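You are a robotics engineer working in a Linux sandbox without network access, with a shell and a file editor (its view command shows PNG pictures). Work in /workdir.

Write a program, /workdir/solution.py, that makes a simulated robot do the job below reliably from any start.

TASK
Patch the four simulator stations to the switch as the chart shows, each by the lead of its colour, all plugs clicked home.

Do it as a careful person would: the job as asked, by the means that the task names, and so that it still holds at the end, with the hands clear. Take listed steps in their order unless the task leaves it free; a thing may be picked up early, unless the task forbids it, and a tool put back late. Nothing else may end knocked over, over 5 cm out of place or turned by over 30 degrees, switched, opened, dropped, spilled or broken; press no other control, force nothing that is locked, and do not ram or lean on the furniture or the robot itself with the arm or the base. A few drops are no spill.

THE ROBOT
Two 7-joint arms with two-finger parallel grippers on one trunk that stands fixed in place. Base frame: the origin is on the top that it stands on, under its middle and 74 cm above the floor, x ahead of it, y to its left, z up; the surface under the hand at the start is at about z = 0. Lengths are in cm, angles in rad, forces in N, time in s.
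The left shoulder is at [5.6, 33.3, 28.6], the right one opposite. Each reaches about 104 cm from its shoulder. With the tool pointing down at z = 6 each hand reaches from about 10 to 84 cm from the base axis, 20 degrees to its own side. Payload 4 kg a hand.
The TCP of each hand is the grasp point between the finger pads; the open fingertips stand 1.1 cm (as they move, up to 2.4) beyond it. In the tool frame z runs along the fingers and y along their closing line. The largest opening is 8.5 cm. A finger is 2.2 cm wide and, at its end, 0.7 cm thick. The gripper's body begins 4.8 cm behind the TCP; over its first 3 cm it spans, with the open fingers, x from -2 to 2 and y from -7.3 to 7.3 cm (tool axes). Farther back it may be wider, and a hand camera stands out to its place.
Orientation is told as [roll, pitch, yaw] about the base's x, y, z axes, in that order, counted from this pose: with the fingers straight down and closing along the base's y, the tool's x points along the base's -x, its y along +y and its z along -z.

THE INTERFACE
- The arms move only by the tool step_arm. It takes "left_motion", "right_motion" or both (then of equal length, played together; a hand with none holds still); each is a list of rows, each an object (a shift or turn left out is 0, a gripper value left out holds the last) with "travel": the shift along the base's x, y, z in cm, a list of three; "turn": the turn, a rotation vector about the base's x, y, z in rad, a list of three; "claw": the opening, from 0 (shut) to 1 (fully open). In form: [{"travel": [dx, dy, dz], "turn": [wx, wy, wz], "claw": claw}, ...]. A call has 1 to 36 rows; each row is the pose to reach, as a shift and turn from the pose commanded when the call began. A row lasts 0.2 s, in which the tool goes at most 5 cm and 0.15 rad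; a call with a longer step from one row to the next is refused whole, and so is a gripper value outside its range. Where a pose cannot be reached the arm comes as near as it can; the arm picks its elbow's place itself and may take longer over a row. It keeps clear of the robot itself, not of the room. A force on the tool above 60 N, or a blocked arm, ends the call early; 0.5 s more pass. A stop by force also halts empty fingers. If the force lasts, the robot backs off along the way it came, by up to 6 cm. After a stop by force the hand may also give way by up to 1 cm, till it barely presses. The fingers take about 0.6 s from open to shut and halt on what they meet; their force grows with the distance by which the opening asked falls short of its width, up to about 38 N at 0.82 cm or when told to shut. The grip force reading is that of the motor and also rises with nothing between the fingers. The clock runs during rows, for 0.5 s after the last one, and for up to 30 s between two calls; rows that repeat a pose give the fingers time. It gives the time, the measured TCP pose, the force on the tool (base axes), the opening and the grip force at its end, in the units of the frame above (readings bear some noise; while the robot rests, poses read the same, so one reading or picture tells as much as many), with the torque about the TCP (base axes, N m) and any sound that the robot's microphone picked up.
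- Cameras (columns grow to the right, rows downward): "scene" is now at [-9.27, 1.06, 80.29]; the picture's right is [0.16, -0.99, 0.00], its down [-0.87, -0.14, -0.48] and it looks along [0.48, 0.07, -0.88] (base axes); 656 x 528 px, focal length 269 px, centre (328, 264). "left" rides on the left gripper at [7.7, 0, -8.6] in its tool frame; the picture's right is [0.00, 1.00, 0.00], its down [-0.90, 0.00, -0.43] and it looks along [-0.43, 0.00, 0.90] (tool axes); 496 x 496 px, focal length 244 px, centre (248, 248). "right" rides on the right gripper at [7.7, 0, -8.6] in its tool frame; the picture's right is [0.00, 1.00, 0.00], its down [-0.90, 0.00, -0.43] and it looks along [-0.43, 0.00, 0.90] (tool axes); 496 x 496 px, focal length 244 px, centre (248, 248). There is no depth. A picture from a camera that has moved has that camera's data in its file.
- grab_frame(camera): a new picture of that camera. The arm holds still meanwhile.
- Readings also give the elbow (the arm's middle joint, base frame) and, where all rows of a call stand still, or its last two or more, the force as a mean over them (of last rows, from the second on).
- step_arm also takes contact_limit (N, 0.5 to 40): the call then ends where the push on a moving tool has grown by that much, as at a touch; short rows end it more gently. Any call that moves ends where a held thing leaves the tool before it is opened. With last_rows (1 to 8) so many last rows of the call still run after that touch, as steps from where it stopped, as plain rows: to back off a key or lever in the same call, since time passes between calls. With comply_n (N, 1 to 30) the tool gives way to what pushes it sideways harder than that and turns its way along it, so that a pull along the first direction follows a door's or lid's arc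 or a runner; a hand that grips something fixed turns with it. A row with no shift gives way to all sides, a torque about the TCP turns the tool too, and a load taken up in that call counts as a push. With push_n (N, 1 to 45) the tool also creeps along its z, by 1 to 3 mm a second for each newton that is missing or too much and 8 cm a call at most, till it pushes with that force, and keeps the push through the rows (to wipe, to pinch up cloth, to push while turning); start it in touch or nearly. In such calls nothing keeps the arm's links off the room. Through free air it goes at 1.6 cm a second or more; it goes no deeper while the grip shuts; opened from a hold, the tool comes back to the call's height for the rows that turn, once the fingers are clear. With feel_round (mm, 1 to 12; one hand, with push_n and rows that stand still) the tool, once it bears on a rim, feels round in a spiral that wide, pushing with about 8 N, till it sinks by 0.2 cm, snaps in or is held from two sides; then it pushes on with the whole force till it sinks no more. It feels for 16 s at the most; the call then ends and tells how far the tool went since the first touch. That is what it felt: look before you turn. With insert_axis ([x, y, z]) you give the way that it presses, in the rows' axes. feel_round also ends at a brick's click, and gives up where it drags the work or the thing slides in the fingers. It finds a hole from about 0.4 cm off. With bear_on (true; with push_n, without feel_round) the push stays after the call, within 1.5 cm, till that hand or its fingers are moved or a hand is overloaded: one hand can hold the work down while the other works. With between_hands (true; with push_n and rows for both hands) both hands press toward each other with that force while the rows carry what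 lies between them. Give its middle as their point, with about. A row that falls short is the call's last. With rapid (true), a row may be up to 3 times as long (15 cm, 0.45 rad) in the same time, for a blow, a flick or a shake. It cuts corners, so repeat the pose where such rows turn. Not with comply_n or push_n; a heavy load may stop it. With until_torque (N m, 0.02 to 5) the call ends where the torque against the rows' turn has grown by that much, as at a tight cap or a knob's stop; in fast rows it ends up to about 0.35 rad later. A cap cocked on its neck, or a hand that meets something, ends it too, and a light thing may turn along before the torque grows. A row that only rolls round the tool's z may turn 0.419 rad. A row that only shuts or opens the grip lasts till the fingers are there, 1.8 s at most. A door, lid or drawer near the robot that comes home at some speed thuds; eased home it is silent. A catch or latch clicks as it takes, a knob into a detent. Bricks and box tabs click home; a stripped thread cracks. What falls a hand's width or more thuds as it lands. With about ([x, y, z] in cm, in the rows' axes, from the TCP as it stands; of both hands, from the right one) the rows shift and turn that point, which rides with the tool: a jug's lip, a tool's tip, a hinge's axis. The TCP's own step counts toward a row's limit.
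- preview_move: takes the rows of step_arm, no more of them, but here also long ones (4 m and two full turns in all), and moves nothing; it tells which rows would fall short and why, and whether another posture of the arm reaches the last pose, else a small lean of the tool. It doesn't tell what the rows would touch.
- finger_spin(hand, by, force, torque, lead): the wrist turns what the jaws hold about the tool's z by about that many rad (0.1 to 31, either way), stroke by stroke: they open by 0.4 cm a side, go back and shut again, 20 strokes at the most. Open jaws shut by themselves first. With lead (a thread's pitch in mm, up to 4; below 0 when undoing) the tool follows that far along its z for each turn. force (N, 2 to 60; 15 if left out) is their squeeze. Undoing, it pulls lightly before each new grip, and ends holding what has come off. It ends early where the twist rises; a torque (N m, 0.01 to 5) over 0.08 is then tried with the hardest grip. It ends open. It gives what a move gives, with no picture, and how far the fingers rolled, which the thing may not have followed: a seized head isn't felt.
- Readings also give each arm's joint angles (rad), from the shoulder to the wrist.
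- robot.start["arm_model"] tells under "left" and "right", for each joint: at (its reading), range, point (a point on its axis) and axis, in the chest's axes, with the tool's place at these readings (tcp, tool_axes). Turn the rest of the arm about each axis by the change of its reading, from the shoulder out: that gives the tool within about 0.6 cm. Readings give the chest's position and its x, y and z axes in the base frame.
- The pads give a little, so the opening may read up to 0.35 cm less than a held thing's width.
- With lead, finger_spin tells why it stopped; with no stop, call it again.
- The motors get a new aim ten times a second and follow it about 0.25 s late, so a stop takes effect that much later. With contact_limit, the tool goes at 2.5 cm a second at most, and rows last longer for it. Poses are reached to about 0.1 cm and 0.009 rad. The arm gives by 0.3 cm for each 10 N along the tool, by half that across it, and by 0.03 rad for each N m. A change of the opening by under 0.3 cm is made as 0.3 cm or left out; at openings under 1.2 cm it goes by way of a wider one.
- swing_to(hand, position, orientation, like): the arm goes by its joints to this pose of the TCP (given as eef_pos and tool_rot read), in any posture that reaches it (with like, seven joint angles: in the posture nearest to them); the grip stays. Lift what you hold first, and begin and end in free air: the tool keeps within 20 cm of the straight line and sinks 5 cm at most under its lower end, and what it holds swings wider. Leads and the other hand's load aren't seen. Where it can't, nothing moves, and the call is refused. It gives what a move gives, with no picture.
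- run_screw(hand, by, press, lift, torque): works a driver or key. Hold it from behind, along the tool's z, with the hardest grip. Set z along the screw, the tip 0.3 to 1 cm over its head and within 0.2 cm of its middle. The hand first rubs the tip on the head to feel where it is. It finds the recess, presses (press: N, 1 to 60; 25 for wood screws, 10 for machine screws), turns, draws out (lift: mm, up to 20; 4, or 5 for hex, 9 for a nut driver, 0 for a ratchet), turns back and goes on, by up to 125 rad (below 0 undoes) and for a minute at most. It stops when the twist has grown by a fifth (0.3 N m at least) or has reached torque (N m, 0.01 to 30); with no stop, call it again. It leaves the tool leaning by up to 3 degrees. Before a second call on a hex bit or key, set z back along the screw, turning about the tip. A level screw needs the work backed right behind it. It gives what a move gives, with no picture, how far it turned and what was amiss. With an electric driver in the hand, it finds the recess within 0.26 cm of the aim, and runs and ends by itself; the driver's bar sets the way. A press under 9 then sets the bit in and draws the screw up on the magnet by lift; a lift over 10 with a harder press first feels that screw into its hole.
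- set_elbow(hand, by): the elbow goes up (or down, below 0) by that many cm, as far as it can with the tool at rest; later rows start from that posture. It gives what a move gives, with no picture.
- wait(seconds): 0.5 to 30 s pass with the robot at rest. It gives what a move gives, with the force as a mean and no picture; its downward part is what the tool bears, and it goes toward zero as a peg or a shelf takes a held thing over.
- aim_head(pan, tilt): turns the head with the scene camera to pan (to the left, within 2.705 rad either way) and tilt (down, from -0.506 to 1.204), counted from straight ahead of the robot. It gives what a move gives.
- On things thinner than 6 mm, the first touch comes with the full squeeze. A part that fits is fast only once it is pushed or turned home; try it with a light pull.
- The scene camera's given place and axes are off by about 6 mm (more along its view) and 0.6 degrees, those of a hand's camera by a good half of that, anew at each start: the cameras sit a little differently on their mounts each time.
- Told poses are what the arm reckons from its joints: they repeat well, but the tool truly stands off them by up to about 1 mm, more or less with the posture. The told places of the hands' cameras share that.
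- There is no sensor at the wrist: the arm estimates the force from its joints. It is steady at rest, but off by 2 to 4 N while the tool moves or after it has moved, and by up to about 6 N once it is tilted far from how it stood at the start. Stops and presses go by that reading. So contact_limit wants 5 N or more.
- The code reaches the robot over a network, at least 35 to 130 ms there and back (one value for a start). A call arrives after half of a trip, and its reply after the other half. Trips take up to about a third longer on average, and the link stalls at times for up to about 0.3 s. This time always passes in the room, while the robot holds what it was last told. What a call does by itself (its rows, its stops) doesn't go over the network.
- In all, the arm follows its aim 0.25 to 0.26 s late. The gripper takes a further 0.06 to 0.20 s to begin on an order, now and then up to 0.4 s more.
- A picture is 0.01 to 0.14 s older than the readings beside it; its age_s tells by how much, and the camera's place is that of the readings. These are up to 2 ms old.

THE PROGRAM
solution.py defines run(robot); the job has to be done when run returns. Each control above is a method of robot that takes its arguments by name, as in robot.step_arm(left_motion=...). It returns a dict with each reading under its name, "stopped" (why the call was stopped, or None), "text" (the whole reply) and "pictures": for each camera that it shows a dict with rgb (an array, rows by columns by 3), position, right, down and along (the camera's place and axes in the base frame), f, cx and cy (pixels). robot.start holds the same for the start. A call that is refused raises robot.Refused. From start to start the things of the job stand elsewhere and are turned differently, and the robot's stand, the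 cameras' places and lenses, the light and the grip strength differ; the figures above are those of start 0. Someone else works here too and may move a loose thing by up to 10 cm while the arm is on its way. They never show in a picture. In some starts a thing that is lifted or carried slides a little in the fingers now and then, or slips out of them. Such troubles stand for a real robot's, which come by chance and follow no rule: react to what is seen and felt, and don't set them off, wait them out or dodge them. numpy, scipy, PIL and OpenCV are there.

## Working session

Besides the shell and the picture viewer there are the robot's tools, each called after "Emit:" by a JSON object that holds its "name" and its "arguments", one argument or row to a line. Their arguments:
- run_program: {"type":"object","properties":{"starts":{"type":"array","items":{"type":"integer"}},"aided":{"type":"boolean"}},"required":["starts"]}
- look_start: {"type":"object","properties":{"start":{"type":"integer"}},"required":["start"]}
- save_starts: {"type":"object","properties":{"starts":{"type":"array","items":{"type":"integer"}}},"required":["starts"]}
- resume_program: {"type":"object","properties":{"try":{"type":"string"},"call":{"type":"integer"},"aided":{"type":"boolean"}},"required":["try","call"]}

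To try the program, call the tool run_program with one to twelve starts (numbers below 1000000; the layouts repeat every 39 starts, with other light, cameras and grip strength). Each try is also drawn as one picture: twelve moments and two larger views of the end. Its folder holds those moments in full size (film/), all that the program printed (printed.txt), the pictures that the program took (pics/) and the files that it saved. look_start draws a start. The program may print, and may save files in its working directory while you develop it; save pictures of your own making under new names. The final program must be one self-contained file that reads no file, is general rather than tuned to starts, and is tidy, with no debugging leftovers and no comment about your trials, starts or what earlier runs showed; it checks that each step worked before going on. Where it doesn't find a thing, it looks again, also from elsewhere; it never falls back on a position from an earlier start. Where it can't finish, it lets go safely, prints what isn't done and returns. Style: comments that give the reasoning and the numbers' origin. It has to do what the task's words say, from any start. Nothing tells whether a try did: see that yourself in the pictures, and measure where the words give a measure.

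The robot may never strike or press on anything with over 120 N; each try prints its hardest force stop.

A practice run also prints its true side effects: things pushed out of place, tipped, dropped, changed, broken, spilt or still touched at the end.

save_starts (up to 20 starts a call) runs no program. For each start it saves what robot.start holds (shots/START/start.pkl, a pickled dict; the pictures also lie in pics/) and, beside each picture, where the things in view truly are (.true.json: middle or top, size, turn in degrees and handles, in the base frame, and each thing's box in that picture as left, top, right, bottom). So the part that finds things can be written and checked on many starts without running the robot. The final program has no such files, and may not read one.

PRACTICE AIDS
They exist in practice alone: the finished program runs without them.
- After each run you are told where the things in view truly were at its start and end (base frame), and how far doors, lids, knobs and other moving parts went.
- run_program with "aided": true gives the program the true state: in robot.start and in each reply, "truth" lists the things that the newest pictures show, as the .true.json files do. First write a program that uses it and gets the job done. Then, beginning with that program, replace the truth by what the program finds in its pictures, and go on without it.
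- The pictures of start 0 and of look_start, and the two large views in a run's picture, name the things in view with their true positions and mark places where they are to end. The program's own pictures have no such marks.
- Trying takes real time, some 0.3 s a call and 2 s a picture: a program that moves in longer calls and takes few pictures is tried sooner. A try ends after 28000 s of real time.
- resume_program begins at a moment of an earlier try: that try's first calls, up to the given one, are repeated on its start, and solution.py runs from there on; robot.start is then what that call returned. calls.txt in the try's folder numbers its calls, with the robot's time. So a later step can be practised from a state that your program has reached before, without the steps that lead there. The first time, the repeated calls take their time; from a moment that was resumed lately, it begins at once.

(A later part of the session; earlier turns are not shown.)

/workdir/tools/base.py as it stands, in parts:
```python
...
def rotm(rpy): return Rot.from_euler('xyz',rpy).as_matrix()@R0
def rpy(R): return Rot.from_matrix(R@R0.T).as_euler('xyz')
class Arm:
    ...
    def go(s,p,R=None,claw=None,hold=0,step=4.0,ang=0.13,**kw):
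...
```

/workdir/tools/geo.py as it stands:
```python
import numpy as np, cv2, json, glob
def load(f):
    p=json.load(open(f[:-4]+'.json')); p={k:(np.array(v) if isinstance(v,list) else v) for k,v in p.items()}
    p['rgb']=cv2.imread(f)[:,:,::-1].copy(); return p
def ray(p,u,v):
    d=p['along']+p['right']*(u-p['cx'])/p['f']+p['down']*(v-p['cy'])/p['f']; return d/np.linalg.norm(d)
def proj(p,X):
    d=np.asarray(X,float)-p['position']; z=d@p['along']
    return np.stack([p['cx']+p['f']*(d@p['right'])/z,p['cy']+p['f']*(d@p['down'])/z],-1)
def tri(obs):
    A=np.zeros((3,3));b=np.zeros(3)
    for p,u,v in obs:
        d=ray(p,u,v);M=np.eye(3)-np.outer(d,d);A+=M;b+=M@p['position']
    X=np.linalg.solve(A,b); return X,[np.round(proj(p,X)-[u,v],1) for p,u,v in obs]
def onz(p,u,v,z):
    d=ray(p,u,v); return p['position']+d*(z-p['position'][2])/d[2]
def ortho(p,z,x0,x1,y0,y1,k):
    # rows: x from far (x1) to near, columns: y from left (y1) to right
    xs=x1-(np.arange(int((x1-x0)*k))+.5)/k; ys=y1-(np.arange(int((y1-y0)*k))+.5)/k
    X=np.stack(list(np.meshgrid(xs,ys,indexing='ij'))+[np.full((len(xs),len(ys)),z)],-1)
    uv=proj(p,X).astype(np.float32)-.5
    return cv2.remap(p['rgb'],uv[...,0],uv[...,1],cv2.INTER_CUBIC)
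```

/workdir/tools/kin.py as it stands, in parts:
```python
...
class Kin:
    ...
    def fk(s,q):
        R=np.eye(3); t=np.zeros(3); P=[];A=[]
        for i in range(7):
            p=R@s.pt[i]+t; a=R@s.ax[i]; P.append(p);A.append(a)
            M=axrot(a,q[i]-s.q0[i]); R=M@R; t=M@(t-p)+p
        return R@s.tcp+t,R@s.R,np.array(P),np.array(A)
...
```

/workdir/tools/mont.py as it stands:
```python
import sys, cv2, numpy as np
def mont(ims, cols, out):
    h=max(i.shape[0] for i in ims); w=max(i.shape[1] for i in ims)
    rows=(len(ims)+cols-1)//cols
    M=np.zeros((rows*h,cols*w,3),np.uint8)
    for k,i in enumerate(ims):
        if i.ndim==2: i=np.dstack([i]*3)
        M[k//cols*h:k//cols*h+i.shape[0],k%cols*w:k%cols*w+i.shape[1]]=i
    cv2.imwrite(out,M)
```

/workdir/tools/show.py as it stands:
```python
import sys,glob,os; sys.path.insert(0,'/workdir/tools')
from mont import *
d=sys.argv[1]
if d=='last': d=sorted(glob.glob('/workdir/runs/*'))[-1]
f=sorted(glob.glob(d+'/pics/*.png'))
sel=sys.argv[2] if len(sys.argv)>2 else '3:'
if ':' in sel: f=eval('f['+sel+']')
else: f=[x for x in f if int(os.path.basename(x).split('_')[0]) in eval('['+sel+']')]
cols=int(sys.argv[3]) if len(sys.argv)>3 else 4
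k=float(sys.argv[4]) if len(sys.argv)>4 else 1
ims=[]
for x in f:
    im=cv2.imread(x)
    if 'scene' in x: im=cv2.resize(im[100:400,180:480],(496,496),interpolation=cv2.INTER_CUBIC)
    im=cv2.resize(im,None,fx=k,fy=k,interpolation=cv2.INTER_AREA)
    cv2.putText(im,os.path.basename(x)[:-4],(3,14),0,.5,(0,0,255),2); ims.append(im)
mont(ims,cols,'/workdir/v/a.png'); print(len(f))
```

Emit:
{"name": "run_program", "arguments": {
  "starts": [0],
  "aided": true
}}

```text
start 0: the program ran to its end; ended at 38 s after 29 calls; force stops 0; side effects: none; picture: runs/007_start0/film.png
truly, at the start (base frame, cm): red patch lead middle [33.3, 26.4, 0.3]; red network plug middle [29.9, 13.2, 0.7], turned 175.0 degrees; red network plug middle [34.1, 12.8, 0.7], turned 175.0 degrees; yellow patch lead middle [32.8, -15.8, 0.4]; yellow network plug middle [30.2, -2.3, 0.7], turned 4.0 degrees; yellow network plug middle [34.4, -2.3, 0.7], turned 1.0 degrees; green patch lead middle [21.4, 25.9, 0.3]; green network plug middle [21.4, 12.2, 0.7], turned -171.0 degrees; green network plug middle [25.6, 12.9, 0.7], turned -171.0 degrees; purple patch lead middle [31.2, -10.3, 0.4]; purple network plug middle [26.6, 2.7, 0.7], turned 9.0 degrees; purple network plug middle [30.6, 3.3, 0.7], turned 9.0 degrees; patch chart middle [60.4, 8.4, 13.3], turned -92.0 degrees
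truly, at the end (base frame, cm): red patch lead middle [33.9, -1.9, 5.9]; red network plug middle [41.7, 3.8, 6.8], turned -90.0 degrees; red network plug middle [34.2, 11.8, 0.7], turned -2.0 degrees; yellow patch lead middle [32.8, -15.8, 0.4]; yellow network plug middle [30.2, -2.3, 0.7], turned 4.0 degrees; yellow network plug middle [34.4, -2.3, 0.7], turned 1.0 degrees; green patch lead middle [21.4, 25.9, 0.3]; green network plug middle [21.4, 12.2, 0.7], turned -171.0 degrees; green network plug middle [25.6, 12.9, 0.7], turned -171.0 degrees; purple patch lead middle [31.2, -10.3, 0.4]; purple network plug middle [26.6, 2.7, 0.7], turned 9.0 degrees; purple network plug middle [30.6, 3.3, 0.7], turned 9.0 degrees; orange cloth middle [34.7, -40.3, 1.9], its own corners [[27.6, -34.1, 2.8], [32.4, -40.0, 0.1], [30.6, -46.3, 0.1], [41.6, -33.2, 0.1]], 27% lying open; patch chart middle [60.4, 8.4, 13.3], turned -92.0 degrees; small spray bottle middle [36.6, -57.0, 5.0], turned -90.0 degrees; lens brush middle [29.9, -57.0, 4.8], turned -90.0 degrees
04, 3.058] None []
left -> [36 25 22] [35.96, 24.98, 22.04] [0.0, -0.003, 1.504] F [-0.3, -0.1, -1.4] w 2.81 q [-0.599, 0.237, -1.014, 2.018, 0.241, 1.011, 1.105] None []
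left -> [30.11 15.65  6.21] [30.05, 15.66, 6.19] [-0.005, 1.141, 1.476] F [1.3, 0.2, -1.5] w 2.81 q [-1.087, 1.459, -0.972, 2.323, 0.209, 0.335, 1.881] None []
left -> [30.11 15.65  2.21] [30.14, 15.65, 2.22] [-0.003, 1.138, 1.478] F [0.7, -0.3, 0.8] w 2.81 q [-1.072, 1.543, -0.894, 2.276, 0.269, 0.316, 1.92] None []
left -> [30.11 15.65  2.21] [30.13, 15.65, 2.23] [-0.004, 1.136, 1.478] F [0.9, 0.0, 0.8] w 1.4 q [-1.072, 1.541, -0.894, 2.276, 0.269, 0.314, 1.92] None []
left -> [30.11 15.65 12.21] [30.06, 15.67, 12.19] [-0.002, 1.136, 1.478] F [-0.7, 0.3, -1.5] w 1.4 q [-1.122, 1.332, -1.129, 2.363, 0.134, 0.396, 1.78] None []
right -> [ 36 -18  18] [36.01, -17.95, 18.0] [0.704, 0.004, 0.0] F [-0.6, -3.3, -1.9] w 8.51 q [-1.042, 0.794, -1.344, 2.222, 0.141, 0.565, 2.869] None []
left -> [34  8 19] [33.98, 8.0, 19.08] [-0.005, -0.435, 1.484] F [-1.3, 1.4, 0.1] w 1.4 q [0.606, 0.581, -0.538, 1.655, 0.511, 1.405, 0.339] None []
left -> [43.26  3.8  17.01] [43.27, 3.77, 17.01] [0.002, -0.435, 3.141] F [0.0, -0.2, 0.6] w 1.4 q [0.419, 0.798, -0.208, 1.22, -0.091, 1.501, -0.569] None []
left -> [43.26  3.8  11.01] [43.24, 3.81, 11.03] [0.0, -0.435, -3.142] F [-0.3, 0.7, 0.3] w 1.4 q [0.422, 0.869, -0.199, 1.285, -0.082, 1.368, -0.548] None []
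left -> [43.26  3.8  10.61] [43.26, 3.8, 10.59] [0.0, -0.434, 3.142] F [-0.3, 1.1, 1.0] w 1.4 q [0.422, 0.874, -0.199, 1.286, -0.082, 1.358, -0.546] None []
bow: [19.9, -59.0, 58.59]
left joints allow a turn about the tool's z of: [4.363, -3.142]
the left tool went since the first touch: [-0.03, 0.07, -1.36]
chest position: [0.01, 0.01, 28.58]
chest axes: [[1.0, 0.0, 0.0], [0.0, 1.0, 0.0], [0.0, 0.0, 1.0]]
head pan, tilt: [0.155, 1.066]
heard: snap
stopped in row 5 (left hand): it sank and bears again, or is held from two sides; the commanded pose is now the measured one [43.24, 3.86, 9.22]
left -> [43.24  3.86  9.22] [43.25, 3.85, 9.22] [0.002, -0.477, -3.136] F [-0.7, -0.3, 0.5] w 2.6 q [0.41, 0.922, -0.201, 1.26, -0.096, 1.377, -0.534] None []
left -> [47.83  3.91 18.1 ] [47.86, 3.96, 18.02] [0.002, -0.477, -3.135] F [-1.2, 0.3, -0.5] w 2.55 q [0.396, 0.911, -0.19, 0.962, -0.096, 1.686, -0.543] None []
left -> [36 28 32] [35.98, 28.01, 31.95] [-0.002, 0.002, 2.501] F [-0.3, -1.4, -1.2] w 2.6 q [-0.056, 0.003, -0.216, 1.817, 0.002, 1.319, 0.48] None []
```

```bash
cd /workdir; python3 tools/show.py last 4: 5 0.75
```

```text
13
```

View /workdir/v/a.png

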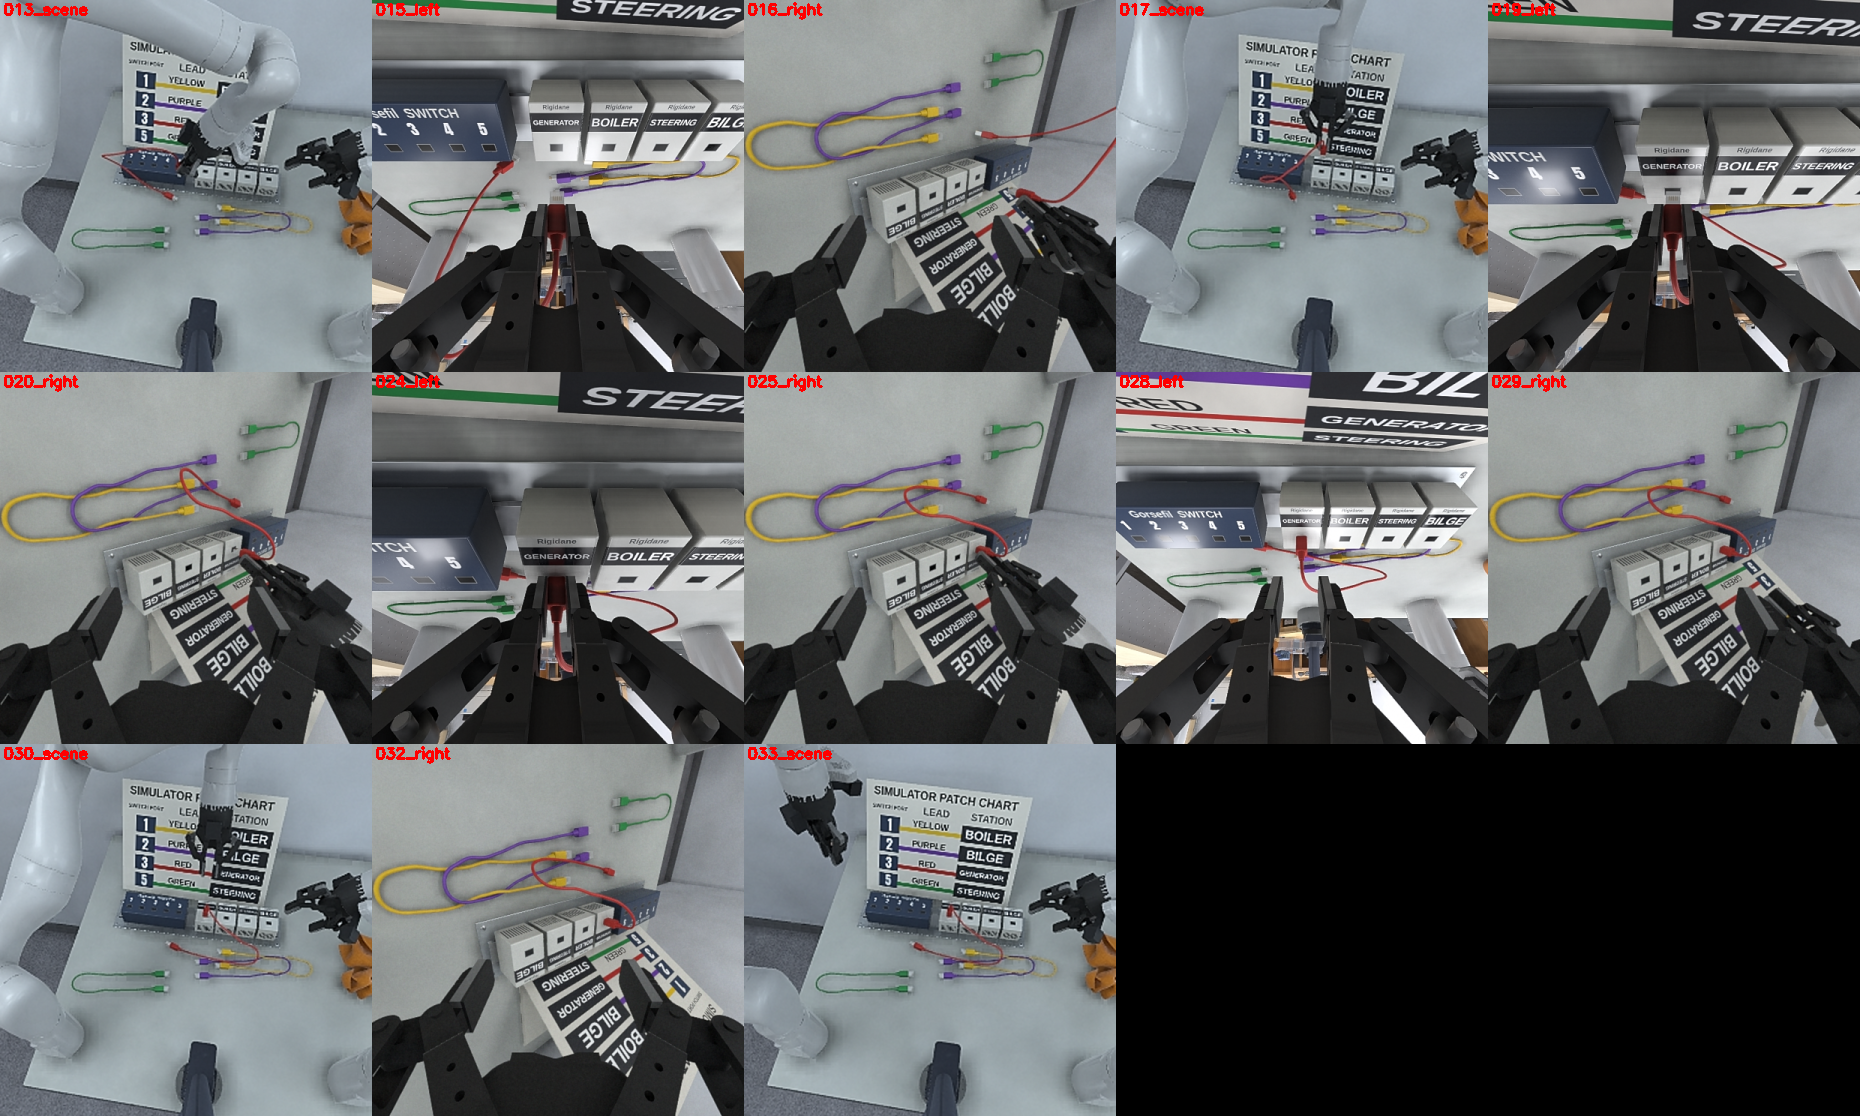

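```bash
cd /workdir
cat > tools/fitik.py <<'E'
import sys,pickle,re,glob; sys.path.insert(0,'tools')
from kin import *
from base import rotm
np.set_printoptions(precision=2,suppress=True,linewidth=150)
st=pickle.load(open('shots/0/start.pkl','rb'))
K={s:Kin(st,s) for s in ['left','right']}
def track(k,q,p,R,W,n=30):
    x0,R0,_,_=k.fk(q); w=Rot.from_matrix(R@R0.T).as_rotvec()
    for i in range(1,n+1):
        pt=x0+(p-x0)*i/n; Rt=Rot.from_rotvec(w*i/n).as_matrix()@R0
        for _ in range(2):
            x,M,P,A=k.fk(q); e=np.r_[(pt-x)/100,Rot.from_matrix(Rt@M.T).as_rotvec()]
            J=np.vstack([np.cross(A,x-P).T/100,A.T])
            q=q+W@J.T@np.linalg.solve(J@W@J.T+1e-6*np.eye(6),e)
    return q
for f in sorted(glob.glob('runs/00[3567]*/printed.txt')):
    q={s:K[s].q0.copy() for s in K}
    for l in open(f):
        m=re.match(r'(left|right) -> \[.*?\] (\[.*?\]) (\[.*?\]) F .* q (\[.*?\])',l)
        if not m: continue
        s=m[1]; q1=np.array(eval(m[4])); p,R,_,_=K[s].fk(q1)
        if np.abs(q1-q[s]).max()>.15:
            qq=track(K[s],q[s],p,R,np.eye(7)); print(s[0],'move %.2f'%np.abs(q1-q[s]).max(),'err',qq-q1,q1)
        q[s]=q1
E
python3 tools/fitik.py
```

```text
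r move 0.45 err [ 0.01 -0.    0.02  0.   -0.01 -0.    0.01] [ 0.5   0.56 -0.28  1.48  0.16  1.13  2.34]
r move 0.24 err [-0.01  0.   -0.01 -0.    0.01  0.   -0.01] [ 0.42  0.8  -0.31  1.37  0.04  1.24  2.46]
r move 0.45 err [ 0.   -0.    0.01  0.   -0.01 -0.    0.  ] [ 0.57  0.66 -0.22  1.71  0.19  0.79  2.27]
r move 0.20 err [ 0.01 -0.    0.01  0.   -0.02 -0.    0.01] [ 0.74  0.69 -0.19  1.89  0.22  0.58  2.07]
r move 0.63 err [ 0.01 -0.    0.01  0.   -0.   -0.    0.  ] [ 0.39  0.06 -0.27  2.    0.02  1.08  2.48]
l move 0.53 err [-0.  0. -0. -0.  0.  0. -0.] [-0.38  0.63 -1.19  1.8   0.64  1.17  2.12]
l move 0.30 err [-0.  0. -0. -0.  0.  0. -0.] [-0.27  0.93 -1.06  1.63  0.61  1.3   2.21]
l move 0.42 err [-0.  0. -0. -0.  0.  0. -0.] [-0.26  0.76 -1.    1.98  0.84  0.89  1.94]
l move 0.19 err [-0.  0. -0. -0.  0.  0. -0.] [-0.13  0.63 -1.07  2.09  0.75  0.87  1.75]
l move 0.25 err [ 0.01 -0.01  0.01  0.   -0.01 -0.01  0.01] [ 0.02  0.77 -0.86  2.17  1.    0.68  1.54]
l move 0.44 err [-0.    0.01 -0.01 -0.    0.01  0.   -0.01] [-0.29  0.52 -1.27  1.97  0.56  1.08  1.91]
l move 0.23 err [-0.  0. -0. -0.  0.  0. -0.] [-0.67  0.45 -1.41  1.71  0.45  1.38  2.33]
r move 1.91 err [-0.  0. -0. -0.  0. -0.  0.] [-0.14  0.78 -0.55  2.24 -1.8   1.35  3.05]
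l move 1.29 err [-0.01  0.   -0.02 -0.    0.01  0.   -0.01] [-0.46  0.25 -0.96  1.71  0.21  1.29  1.03]
l move 1.30 err [ 0.01 -0.02  0.02  0.   -0.02 -0.01  0.02] [-0.68  0.45 -1.41  1.71  0.45  1.37  2.33]
l move 0.78 err [-0.23 -0.38  0.39 -0.   -0.25 -0.43  0.39] [-0.41  1.16 -2.19  1.72  1.01  2.05  3.06]
l move 1.16 err [ 0.04  0.11 -0.1   0.    0.08  0.1  -0.11] [-0.64  0.75 -1.76  1.71  0.74  1.6   1.9 ]
l move 0.48 err [ 0. -0.  0.  0. -0. -0.  0.] [-0.16  1.07 -1.46  1.74  0.5   1.45  1.66]
l move 0.69 err [-0.23  0.39 -0.65 -0.01  0.49  0.16 -0.57] [ 0.12  0.71 -0.76  1.79  0.06  1.21  2.2 ]
r move 1.47 err [ 0.93 -0.18  1.11  0.02 -0.26  0.11  0.28] [-1.03  0.25 -1.3   2.   -0.29  0.97  3.05]
l move 1.44 err [-0.01  0.   -0.01 -0.    0.01  0.   -0.01] [-0.6   0.24 -1.01  2.02  0.24  1.01  1.11]
l move 1.02 err [-0.  0. -0. -0.  0.  0. -0.] [-0.97  1.26 -0.98  2.4   0.21  0.21  1.73]
l move 0.28 err [ 0.   -0.    0.    0.   -0.02 -0.    0.02] [-1.04  1.13 -1.16  2.4   0.14  0.33  1.63]
r move 0.50 err [ 0.05 -0.1   0.13  0.   -0.28  0.02  0.28] [-0.87  0.75 -1.26  2.18  0.05  0.5   2.88]
l move 1.71 err [ 0.01 -0.    0.01  0.   -0.   -0.    0.  ] [ 0.67  0.43 -0.52  2.13  1.26  0.8   1.01]
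l move 0.29 err [-0.  0. -0. -0.  0.  0. -0.] [ 0.73  0.58 -0.45  2.2   1.51  0.77  0.72]
r move 1.65 err [ 1.03 -0.26  1.29  0.02 -0.35  0.14  0.39] [-1.21  0.33 -1.42  2.   -0.2   1.    3.06]
l move 1.45 err [-0.01  0.   -0.01 -0.    0.01  0.   -0.01] [-0.6   0.24 -1.01  2.02  0.24  1.01  1.1 ]
l move 1.22 err [ 0. -0.  0.  0. -0. -0.  0.] [-1.09  1.46 -0.97  2.32  0.21  0.34  1.88]
l move 0.23 err [ 0.   -0.    0.    0.   -0.01 -0.    0.02] [-1.12  1.33 -1.13  2.36  0.13  0.4   1.78]
r move 0.47 err [ 0.04 -0.11  0.14  0.   -0.27  0.    0.29] [-1.04  0.79 -1.34  2.22  0.14  0.56  2.87]
l move 1.73 err [-0.  0. -0. -0.  0.  0. -0.] [ 0.61  0.58 -0.54  1.66  0.51  1.41  0.34]
l move 0.91 err [-0.01  0.   -0.01 -0.    0.01 -0.   -0.01] [ 0.42  0.8  -0.21  1.22 -0.09  1.5  -0.57]
l move 0.31 err [-0.  0. -0. -0.  0. -0. -0.] [ 0.4   0.91 -0.19  0.96 -0.1   1.69 -0.54]
l move 1.02 err [-0.  0. -0. -0.  0. -0. -0.] [-0.06  0.   -0.22  1.82  0.    1.32  0.48]
```

```bash
cd /workdir; cat tools/base.py tools/kin.py > solution.py; cat >> solution.py <<'E'
def run(robot):
    L=Arm(robot,'left'); R=Arm(robot,'right')
    K={s:Kin(robot.start,s) for s in ['left','right']}
    def snap(*cs):
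        for c in cs: o=robot.grab_frame(camera=c)
        return o
    def prev(A,poses):
        rows=[dict(travel=list(np.array(p,float)-A.p),turn=list(Rot.from_matrix(M@A.R.T).as_rotvec())) for p,M in poses]
        o=robot.preview_move(**{A.side+'_motion':rows}); print('PREV',poses[0][0],poses[-1][0],{k:v for k,v in o.items() if k!='pictures'})
    L.go([36,45,30])
    o=R.go([25,0,20],rotm([0,0,0]))
    for z in (3,):
      for yaw in (0,1.57,3.1):
        prev(R,[([24,0,z],rotm([0,0,yaw/2]))]+[([x,0,z],rotm([0,0,yaw])) for x in range(20,4,-1)])
    prev(R,[([x,0,9],rotm([0,-0.6,0])) for x in range(36,18,-1)])
    prev(R,[([x,12,9],rotm([0,-0.6,0])) for x in range(36,18,-1)])
    prev(R,[([30,y,9],rotm([0,-0.6,0])) for y in range(12,34,2)])
    R.go([26,-16,24],rotm([0,0.6,0.0])); snap('right')
    R.go([24,-12,20],rotm([0,0.9,-0.5])); snap('right')
    o=R.go([30,-5,28],rotm([0,0,0]))
    q=np.array(o['right_joint angles'])
    for dq in ([.2,0,0,0,0,0,0],[0,0,0,0,0,0,-3],[-.3,.1,-.3,0,0,0,0]):
        q=q+dq; p,M,_,_=K['right'].fk(q)
        o2=robot.swing_to(hand='right',position=list(p),orientation=list(rpy(M)),like=list(q)); print('SW',o2['clock']-o['clock'],np.round(q,2),o2['right_joint angles'],np.round(p,2),o2['right_eef_pos'],o2['text'][-150:]); o=o2
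E
```

```text
(no output)
```

Emit:
{"name": "run_program", "arguments": {
  "starts": [0],
  "aided": true
}}

```text
start 0: the program ran to its end; ended at 24 s after 16 calls; force stops 0; side effects: none; picture: runs/008_start0/film.png
truly, at the start (base frame, cm): red patch lead middle [33.3, 26.4, 0.3]; red network plug middle [29.9, 13.2, 0.7], turned 175.0 degrees; red network plug middle [34.1, 12.8, 0.7], turned 175.0 degrees; yellow patch lead middle [32.8, -15.8, 0.4]; yellow network plug middle [30.2, -2.3, 0.7], turned 4.0 degrees; yellow network plug middle [34.4, -2.3, 0.7], turned 1.0 degrees; green patch lead middle [21.4, 25.9, 0.3]; green network plug middle [21.4, 12.2, 0.7], turned -171.0 degrees; green network plug middle [25.6, 12.9, 0.7], turned -171.0 degrees; purple patch lead middle [31.2, -10.3, 0.4]; purple network plug middle [26.6, 2.7, 0.7], turned 9.0 degrees; purple network plug middle [30.6, 3.3, 0.7], turned 9.0 degrees; patch chart middle [60.4, 8.4, 13.3], turned -92.0 degrees
truly, at the end (base frame, cm): red patch lead middle [33.3, 26.4, 0.3]; red network plug middle [29.9, 13.2, 0.7], turned 175.0 degrees; red network plug middle [34.1, 12.8, 0.7], turned 175.0 degrees; yellow patch lead middle [32.8, -15.8, 0.4]; yellow network plug middle [30.2, -2.3, 0.7], turned 4.0 degrees; yellow network plug middle [34.4, -2.3, 0.7], turned 1.0 degrees; green patch lead middle [21.4, 25.9, 0.3]; green network plug middle [21.4, 12.2, 0.7], turned -171.0 degrees; green network plug middle [25.6, 12.9, 0.7], turned -171.0 degrees; purple patch lead middle [31.2, -10.3, 0.4]; purple network plug middle [26.6, 2.7, 0.7], turned 9.0 degrees; purple network plug middle [30.6, 3.3, 0.7], turned 9.0 degrees; patch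 chart middle [60.4, 8.4, 13.3], turned -92.0 degrees
': [34.4, -2.3, 0.7], 'size': [1.4, 1.3, 3.7], 'yaw': 1.0, 'tilt': 88, 'foot_top_z': [0.0, 1.4]}, {'name': 'green patch lead', 'centre': [21.4, 25.9, 0.3], 'corners': [[18.3, 34.6, 0.2], [21.0, 14.8, 0.7], [25.2, 15.5, 0.7], [21.5, 35.1, 0.2]], 'top_z': 0.7}, {'name': 'green network plug', 'centre': [21.4, 12.2, 0.7], 'size': [1.4, 1.3, 3.7], 'yaw': -171.0, 'tilt': 90, 'foot_top_z': [0.0, 1.3]}, {'name': 'green network plug', 'centre': [25.6, 12.9, 0.7], 'size': [1.4, 1.3, 3.7], 'yaw': -171.0, 'tilt': 90, 'foot_top_z': [0.0, 1.3]}, {'name': 'purple patch lead', 'centre': [31.2, -10.3, 0.4], 'corners': [[27.0, 0.0, 0.7], [31.5, -19.6, 0.7], [34.7, -18.9, 0.8], [31.0, 0.7, 0.7]], 'top_z': 0.8}, {'name': 'purple network plug', 'centre': [26.6, 2.7, 0.7], 'size': [1.4, 1.3, 3.7], 'yaw': 9.0, 'tilt': 90, 'foot_top_z': [0.0, 1.3]}, {'name': 'purple network plug', 'centre': [30.6, 3.3, 0.7], 'size': [1.4, 1.3, 3.7], 'yaw': 9.0, 'tilt': 90, 'foot_top_z': [0.0, 1.3]}, {'name': 'patch chart', 'centre': [60.4, 8.4, 13.3], 'size': [42.0, 19.3, 26.5], 'yaw': -92.0, 'tilt': 0, 'foot_top_z': [0.0, 26.5]}]}
right -> [ 26 -16  24] [25.96, -16.03, 23.98] [0.005, 0.599, -0.002] F [-0.4, 0.6, 1.9] w 8.51 q [0.18, 0.398, -0.325, 1.806, -0.164, 1.484, 2.683] None []
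right -> [ 24 -12  20] [24.0, -11.98, 19.96] [-0.005, 0.902, -0.505] F [-2.7, -1.0, 0.6] w 8.51 q [0.061, 0.565, -0.241, 1.957, -0.489, 1.353, 2.62] None []
right -> [30 -5 28] [30.03, -4.96, 28.05] [0.0, 0.003, 0.002] F [0.3, -1.6, -1.2] w 8.51 q [0.552, 0.202, -0.372, 1.737, 0.075, 1.22, 2.203] None []
SW 1.3000000000000007 [ 0.75  0.2  -0.37  1.74  0.08  1.22  2.2 ] [0.738, 0.204, -0.393, 1.735, 0.082, 1.223, 2.199] [23.88 -0.71 28.05] [23.88, -0.73, 28.08] .51, -27.91, 69.81]
chest position: [0.01, 0.01, 28.58]
chest axes: [[1.0, 0.0, 0.0], [0.0, 1.0, 0.0], [0.0, 0.0, 1.0]]
head pan, tilt: [0.155, 1.066]
SW 9.399999999999999 [ 0.75  0.2  -0.37  1.74  0.08  1.22 -0.8 ] [0.789, 0.195, -0.321, 1.742, 0.059, 1.215, -0.777] [23.89 -0.71 28.05] [23.9, -0.74, 28.01] .01, -27.69, 69.89]
chest position: [0.01, 0.01, 28.58]
chest axes: [[1.0, 0.0, 0.0], [0.0, 1.0, 0.0], [0.0, 0.0, 1.0]]
head pan, tilt: [0.155, 1.066]
SW 1.6000000000000014 [ 0.45  0.3  -0.67  1.74  0.08  1.22 -0.8 ] [0.468, 0.298, -0.653, 1.735, 0.07, 1.222, -0.789] [23.71 -1.06 26.11] [23.75, -1.02, 26.16] 17.0, -28.21, 68.9]
chest position: [0.01, 0.01, 28.58]
chest axes: [[1.0, 0.0, 0.0], [0.0, 1.0, 0.0], [0.0, 0.0, 1.0]]
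head pan, tilt: [0.155, 1.066]
```

```bash
cd /workdir; d=$(ls -d runs/*|tail -1); grep PREV $d/printed.txt | cut -c1-900;  python3 tools/show.py last 3: 2 1
```

```text
PREV [24, 0, 3] [5, 0, 3] {'stopped': None, 'text': "right hand would fall short: row 12, 13, 14, 15, 16, 17 (row 12: the arm would meet the robot's body; short by 0.8 cm and 0.0 rad; no clear posture reaches the last pose from here; it does with the tool turned by [-0.367, 0.367, 0.0] rad about the base axes)", 'right hand would fall short': "row 12, 13, 14, 15, 16, 17 (row 12: the arm would meet the robot's body; short by 0.8 cm and 0.0 rad; no clear posture reaches the last pose from here; it does with the tool turned by [-0.367, 0.367, 0.0] rad about the base axes)", 'truth': [{'name': 'red patch lead', 'centre': [33.3, 26.4, 0.3], 'corners': [[30.2, 15.8, 0.7], [34.4, 15.4, 0.7], [35.9, 35.4, 0.2], [32.6, 35.6, 0.2]], 'top_z': 0.7}, {'name': 'red network plug', 'centre': [29.9, 13.2, 0.7], 'size': [1.4, 1.3, 3.7], 'yaw': 175.0, 'tilt': 90, 'foot_top_z': [0.0, 1.3]}, {'name': 'red ne
PREV [24, 0, 3] [5, 0, 3] {'stopped': None, 'text': "right hand would fall short: row 12, 13, 14, 15, 16, 17 (row 12: the arm would meet the robot's body; short by 1.1 cm and 0.0 rad; no clear posture reaches the last pose from here)", 'right hand would fall short': "row 12, 13, 14, 15, 16, 17 (row 12: the arm would meet the robot's body; short by 1.1 cm and 0.0 rad; no clear posture reaches the last pose from here)", 'truth': [{'name': 'red patch lead', 'centre': [33.3, 26.4, 0.3], 'corners': [[30.2, 15.8, 0.7], [34.4, 15.4, 0.7], [35.9, 35.4, 0.2], [32.6, 35.6, 0.2]], 'top_z': 0.7}, {'name': 'red network plug', 'centre': [29.9, 13.2, 0.7], 'size': [1.4, 1.3, 3.7], 'yaw': 175.0, 'tilt': 90, 'foot_top_z': [0.0, 1.3]},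 {'name': 'red network plug', 'centre': [34.1, 12.8, 0.7], 'size': [1.4, 1.3, 3.7], 'yaw': 175.0, 'tilt': 90, 'foot_top_z': [0.0, 1.3]}, {'name': 'yellow patch lead', 'centr
PREV [24, 0, 3] [5, 0, 3] {'stopped': None, 'text': 'right hand would fall short: row 2, 3, 4, 5, 6, 7, 8, 9, 10, 11, 12, 13, 14, 15, 16, 17 (row 2: joint 6, 7 at its end (1 is at the shoulder); short by 1.8 cm and 0.698 rad; no clear posture reaches the last pose from here; it does with the tool turned by [-0.175, 0.192, 0.0] rad about the base axes)', 'right hand would fall short': 'row 2, 3, 4, 5, 6, 7, 8, 9, 10, 11, 12, 13, 14, 15, 16, 17 (row 2: joint 6, 7 at its end (1 is at the shoulder); short by 1.8 cm and 0.698 rad; no clear posture reaches the last pose from here; it does with the tool turned by [-0.175, 0.192, 0.0] rad about the base axes)', 'truth': [{'name': 'red patch lead', 'centre': [33.3, 26.4, 0.3], 'corners': [[30.2, 15.8, 0.7], [34.4, 15.4, 0.7], [35.9, 35.4, 0.2], [32.6, 35.6, 0.2]], 'top_z': 0.7}, {'name': 'red network plug', 'centre': [29.9, 13.2, 0.7], 'size': [1
PREV [36, 0, 9] [19, 0, 9] {'stopped': None, 'text': 'every row is in reach', 'every row is in reach': '', 'truth': [{'name': 'red patch lead', 'centre': [33.3, 26.4, 0.3], 'corners': [[30.2, 15.8, 0.7], [34.4, 15.4, 0.7], [35.9, 35.4, 0.2], [32.6, 35.6, 0.2]], 'top_z': 0.7}, {'name': 'red network plug', 'centre': [29.9, 13.2, 0.7], 'size': [1.4, 1.3, 3.7], 'yaw': 175.0, 'tilt': 90, 'foot_top_z': [0.0, 1.3]}, {'name': 'red network plug', 'centre': [34.1, 12.8, 0.7], 'size': [1.4, 1.3, 3.7], 'yaw': 175.0, 'tilt': 90, 'foot_top_z': [0.0, 1.3]}, {'name': 'yellow patch lead', 'centre': [32.8, -15.8, 0.4], 'corners': [[30.4, -5.0, 0.7], [31.4, -25.1, 0.2], [34.4, -25.2, 0.2], [34.4, -5.0, 0.8]], 'top_z': 0.8}, {'name': 'yellow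 network plug', 'centre': [30.2, -2.3, 0.7], 'size': [1.4, 1.3, 3.7], 'yaw': 4.0, 'tilt': 90, 'foot_top_z': [0.0, 1.3]}, {'name': 'yellow network plug', 'centre': [34.4,
PREV [36, 12, 9] [19, 12, 9] {'stopped': None, 'text': 'every row is in reach', 'every row is in reach': '', 'truth': [{'name': 'red patch lead', 'centre': [33.3, 26.4, 0.3], 'corners': [[30.2, 15.8, 0.7], [34.4, 15.4, 0.7], [35.9, 35.4, 0.2], [32.6, 35.6, 0.2]], 'top_z': 0.7}, {'name': 'red network plug', 'centre': [29.9, 13.2, 0.7], 'size': [1.4, 1.3, 3.7], 'yaw': 175.0, 'tilt': 90, 'foot_top_z': [0.0, 1.3]}, {'name': 'red network plug', 'centre': [34.1, 12.8, 0.7], 'size': [1.4, 1.3, 3.7], 'yaw': 175.0, 'tilt': 90, 'foot_top_z': [0.0, 1.3]}, {'name': 'yellow patch lead', 'centre': [32.8, -15.8, 0.4], 'corners': [[30.4, -5.0, 0.7], [31.4, -25.1, 0.2], [34.4, -25.2, 0.2], [34.4, -5.0, 0.8]], 'top_z': 0.8}, {'name': 'yellow network plug', 'centre': [30.2, -2.3, 0.7], 'size': [1.4, 1.3, 3.7], 'yaw': 4.0, 'tilt': 90, 'foot_top_z': [0.0, 1.3]}, {'name': 'yellow network plug', 'centre': [34.
PREV [30, 12, 9] [30, 32, 9] {'stopped': None, 'text': 'right hand would fall short: row 9, 10, 11 (row 9: the arm would meet the other arm; short by 2.0 cm and 0.0 rad; no clear posture reaches the last pose from here; it does with the tool turned by [0.0, 0.262, 0.0] rad about the base axes)', 'right hand would fall short': 'row 9, 10, 11 (row 9: the arm would meet the other arm; short by 2.0 cm and 0.0 rad; no clear posture reaches the last pose from here; it does with the tool turned by [0.0, 0.262, 0.0] rad about the base axes)', 'truth': [{'name': 'red patch lead', 'centre': [33.3, 26.4, 0.3], 'corners': [[30.2, 15.8, 0.7], [34.4, 15.4, 0.7], [35.9, 35.4, 0.2], [32.6, 35.6, 0.2]], 'top_z': 0.7}, {'name': 'red network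 plug', 'centre': [29.9, 13.2, 0.7], 'size': [1.4, 1.3, 3.7], 'yaw': 175.0, 'tilt': 90, 'foot_top_z': [0.0, 1.3]}, {'name': 'red network plug', 'centre': [34.1, 12.8, 0
2
```

View /workdir/v/a.png

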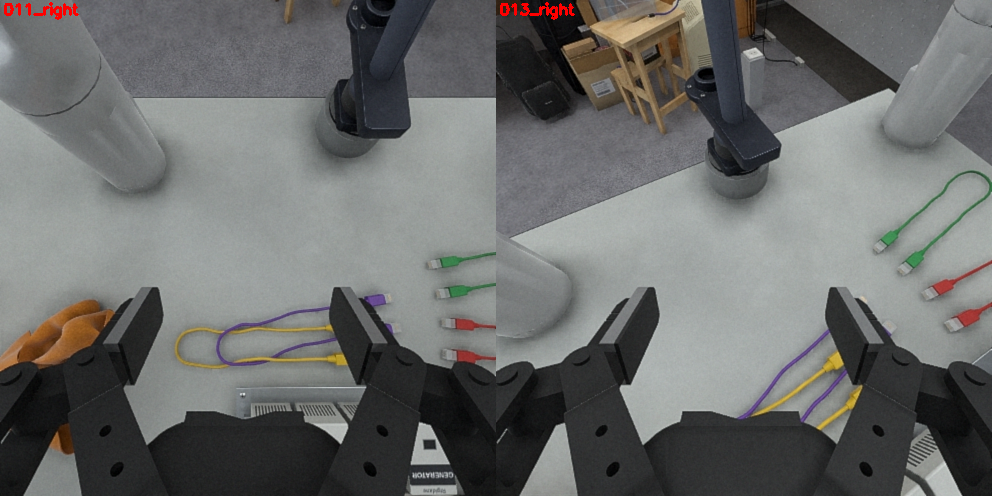

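```bash
cd /workdir; for d in runs/*; do echo $d; ls -l --time-style=full-iso $d | awk '{print $7,$9}' | tr '\n' ' '; echo; done; python3 -c "
import sys; sys.path.insert(0,'tools')
from geo import *
a=load('runs/008_start0/pics/011_right.png'); b=load('runs/008_start0/pics/013_right.png')
print(tri([(a,410,122),(b,780-496,143)])); print(tri([(a,363,124),(b,746-496,158)]));print(tri([(a,381,78),(b,734-496,120)]))
for p,u,v in [(a,412,2),(b,716-496,2)]:
    d=ray(p,u,v); print(p['position']+d*(0-p['position'][1])/d[1])
s=load('shots/31/pics/000_scene.png'); 
"
```

```text
runs/003_start0
  00:00:00.000000000 calls.txt 13:51:17.137635789 film 00:00:00.000000000 film.png 13:51:12.462370372 pics 13:51:12.489635619 pics.pkl 13:51:11.685635590 printed.txt 13:50:51.291405834 solution.py 
runs/004_start0
  00:00:00.000000000 calls.txt 13:58:32.169651689 film 00:00:00.000000000 film.png 13:57:55.246774874 pics 13:57:52.693650246 printed.txt 13:55:58.519448611 solution.py 
runs/005_start0
  00:00:00.000000000 calls.txt 14:00:32.633656092 film 00:00:00.000000000 film.png 14:00:27.657083689 pics 14:00:26.921655883 printed.txt 14:00:05.541553998 solution.py 
runs/006_start0
  00:00:00.000000000 calls.txt 14:02:21.669660077 film 00:00:00.000000000 film.png 14:02:03.473732018 pics 14:02:01.281659332 printed.txt 14:01:13.918782362 solution.py 
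runs/007_start0
  00:00:00.000000000 calls.txt 14:04:20.033664403 film 00:00:00.000000000 film.png 14:04:13.492093449 pics 14:04:11.869664105 printed.txt 14:03:16.386453962 solution.py 
runs/008_start0
  00:00:00.000000000 calls.txt 14:08:34.449673702 film 00:00:00.000000000 film.png 14:08:14.922322818 pics 14:08:27.793673459 printed.txt 14:08:01.012362247 solution.py 
(array([5.27806128, 3.38670599, 9.05429412]), [array([ 0.4, -0.1]), array([-0.2,  0.2])])
(array([ 4.92161144, -1.60151055,  8.34653209]), [array([ 2.5, -0.9]), array([-1.6,  1.6])])
(array([ 2.35730664, -1.57319038, 12.22083235]), [array([ 0., -0.]), array([-0.,  0.])])
[-2.70116438  0.         15.69315474]
[-3.68934988  0.         20.44895487]
```

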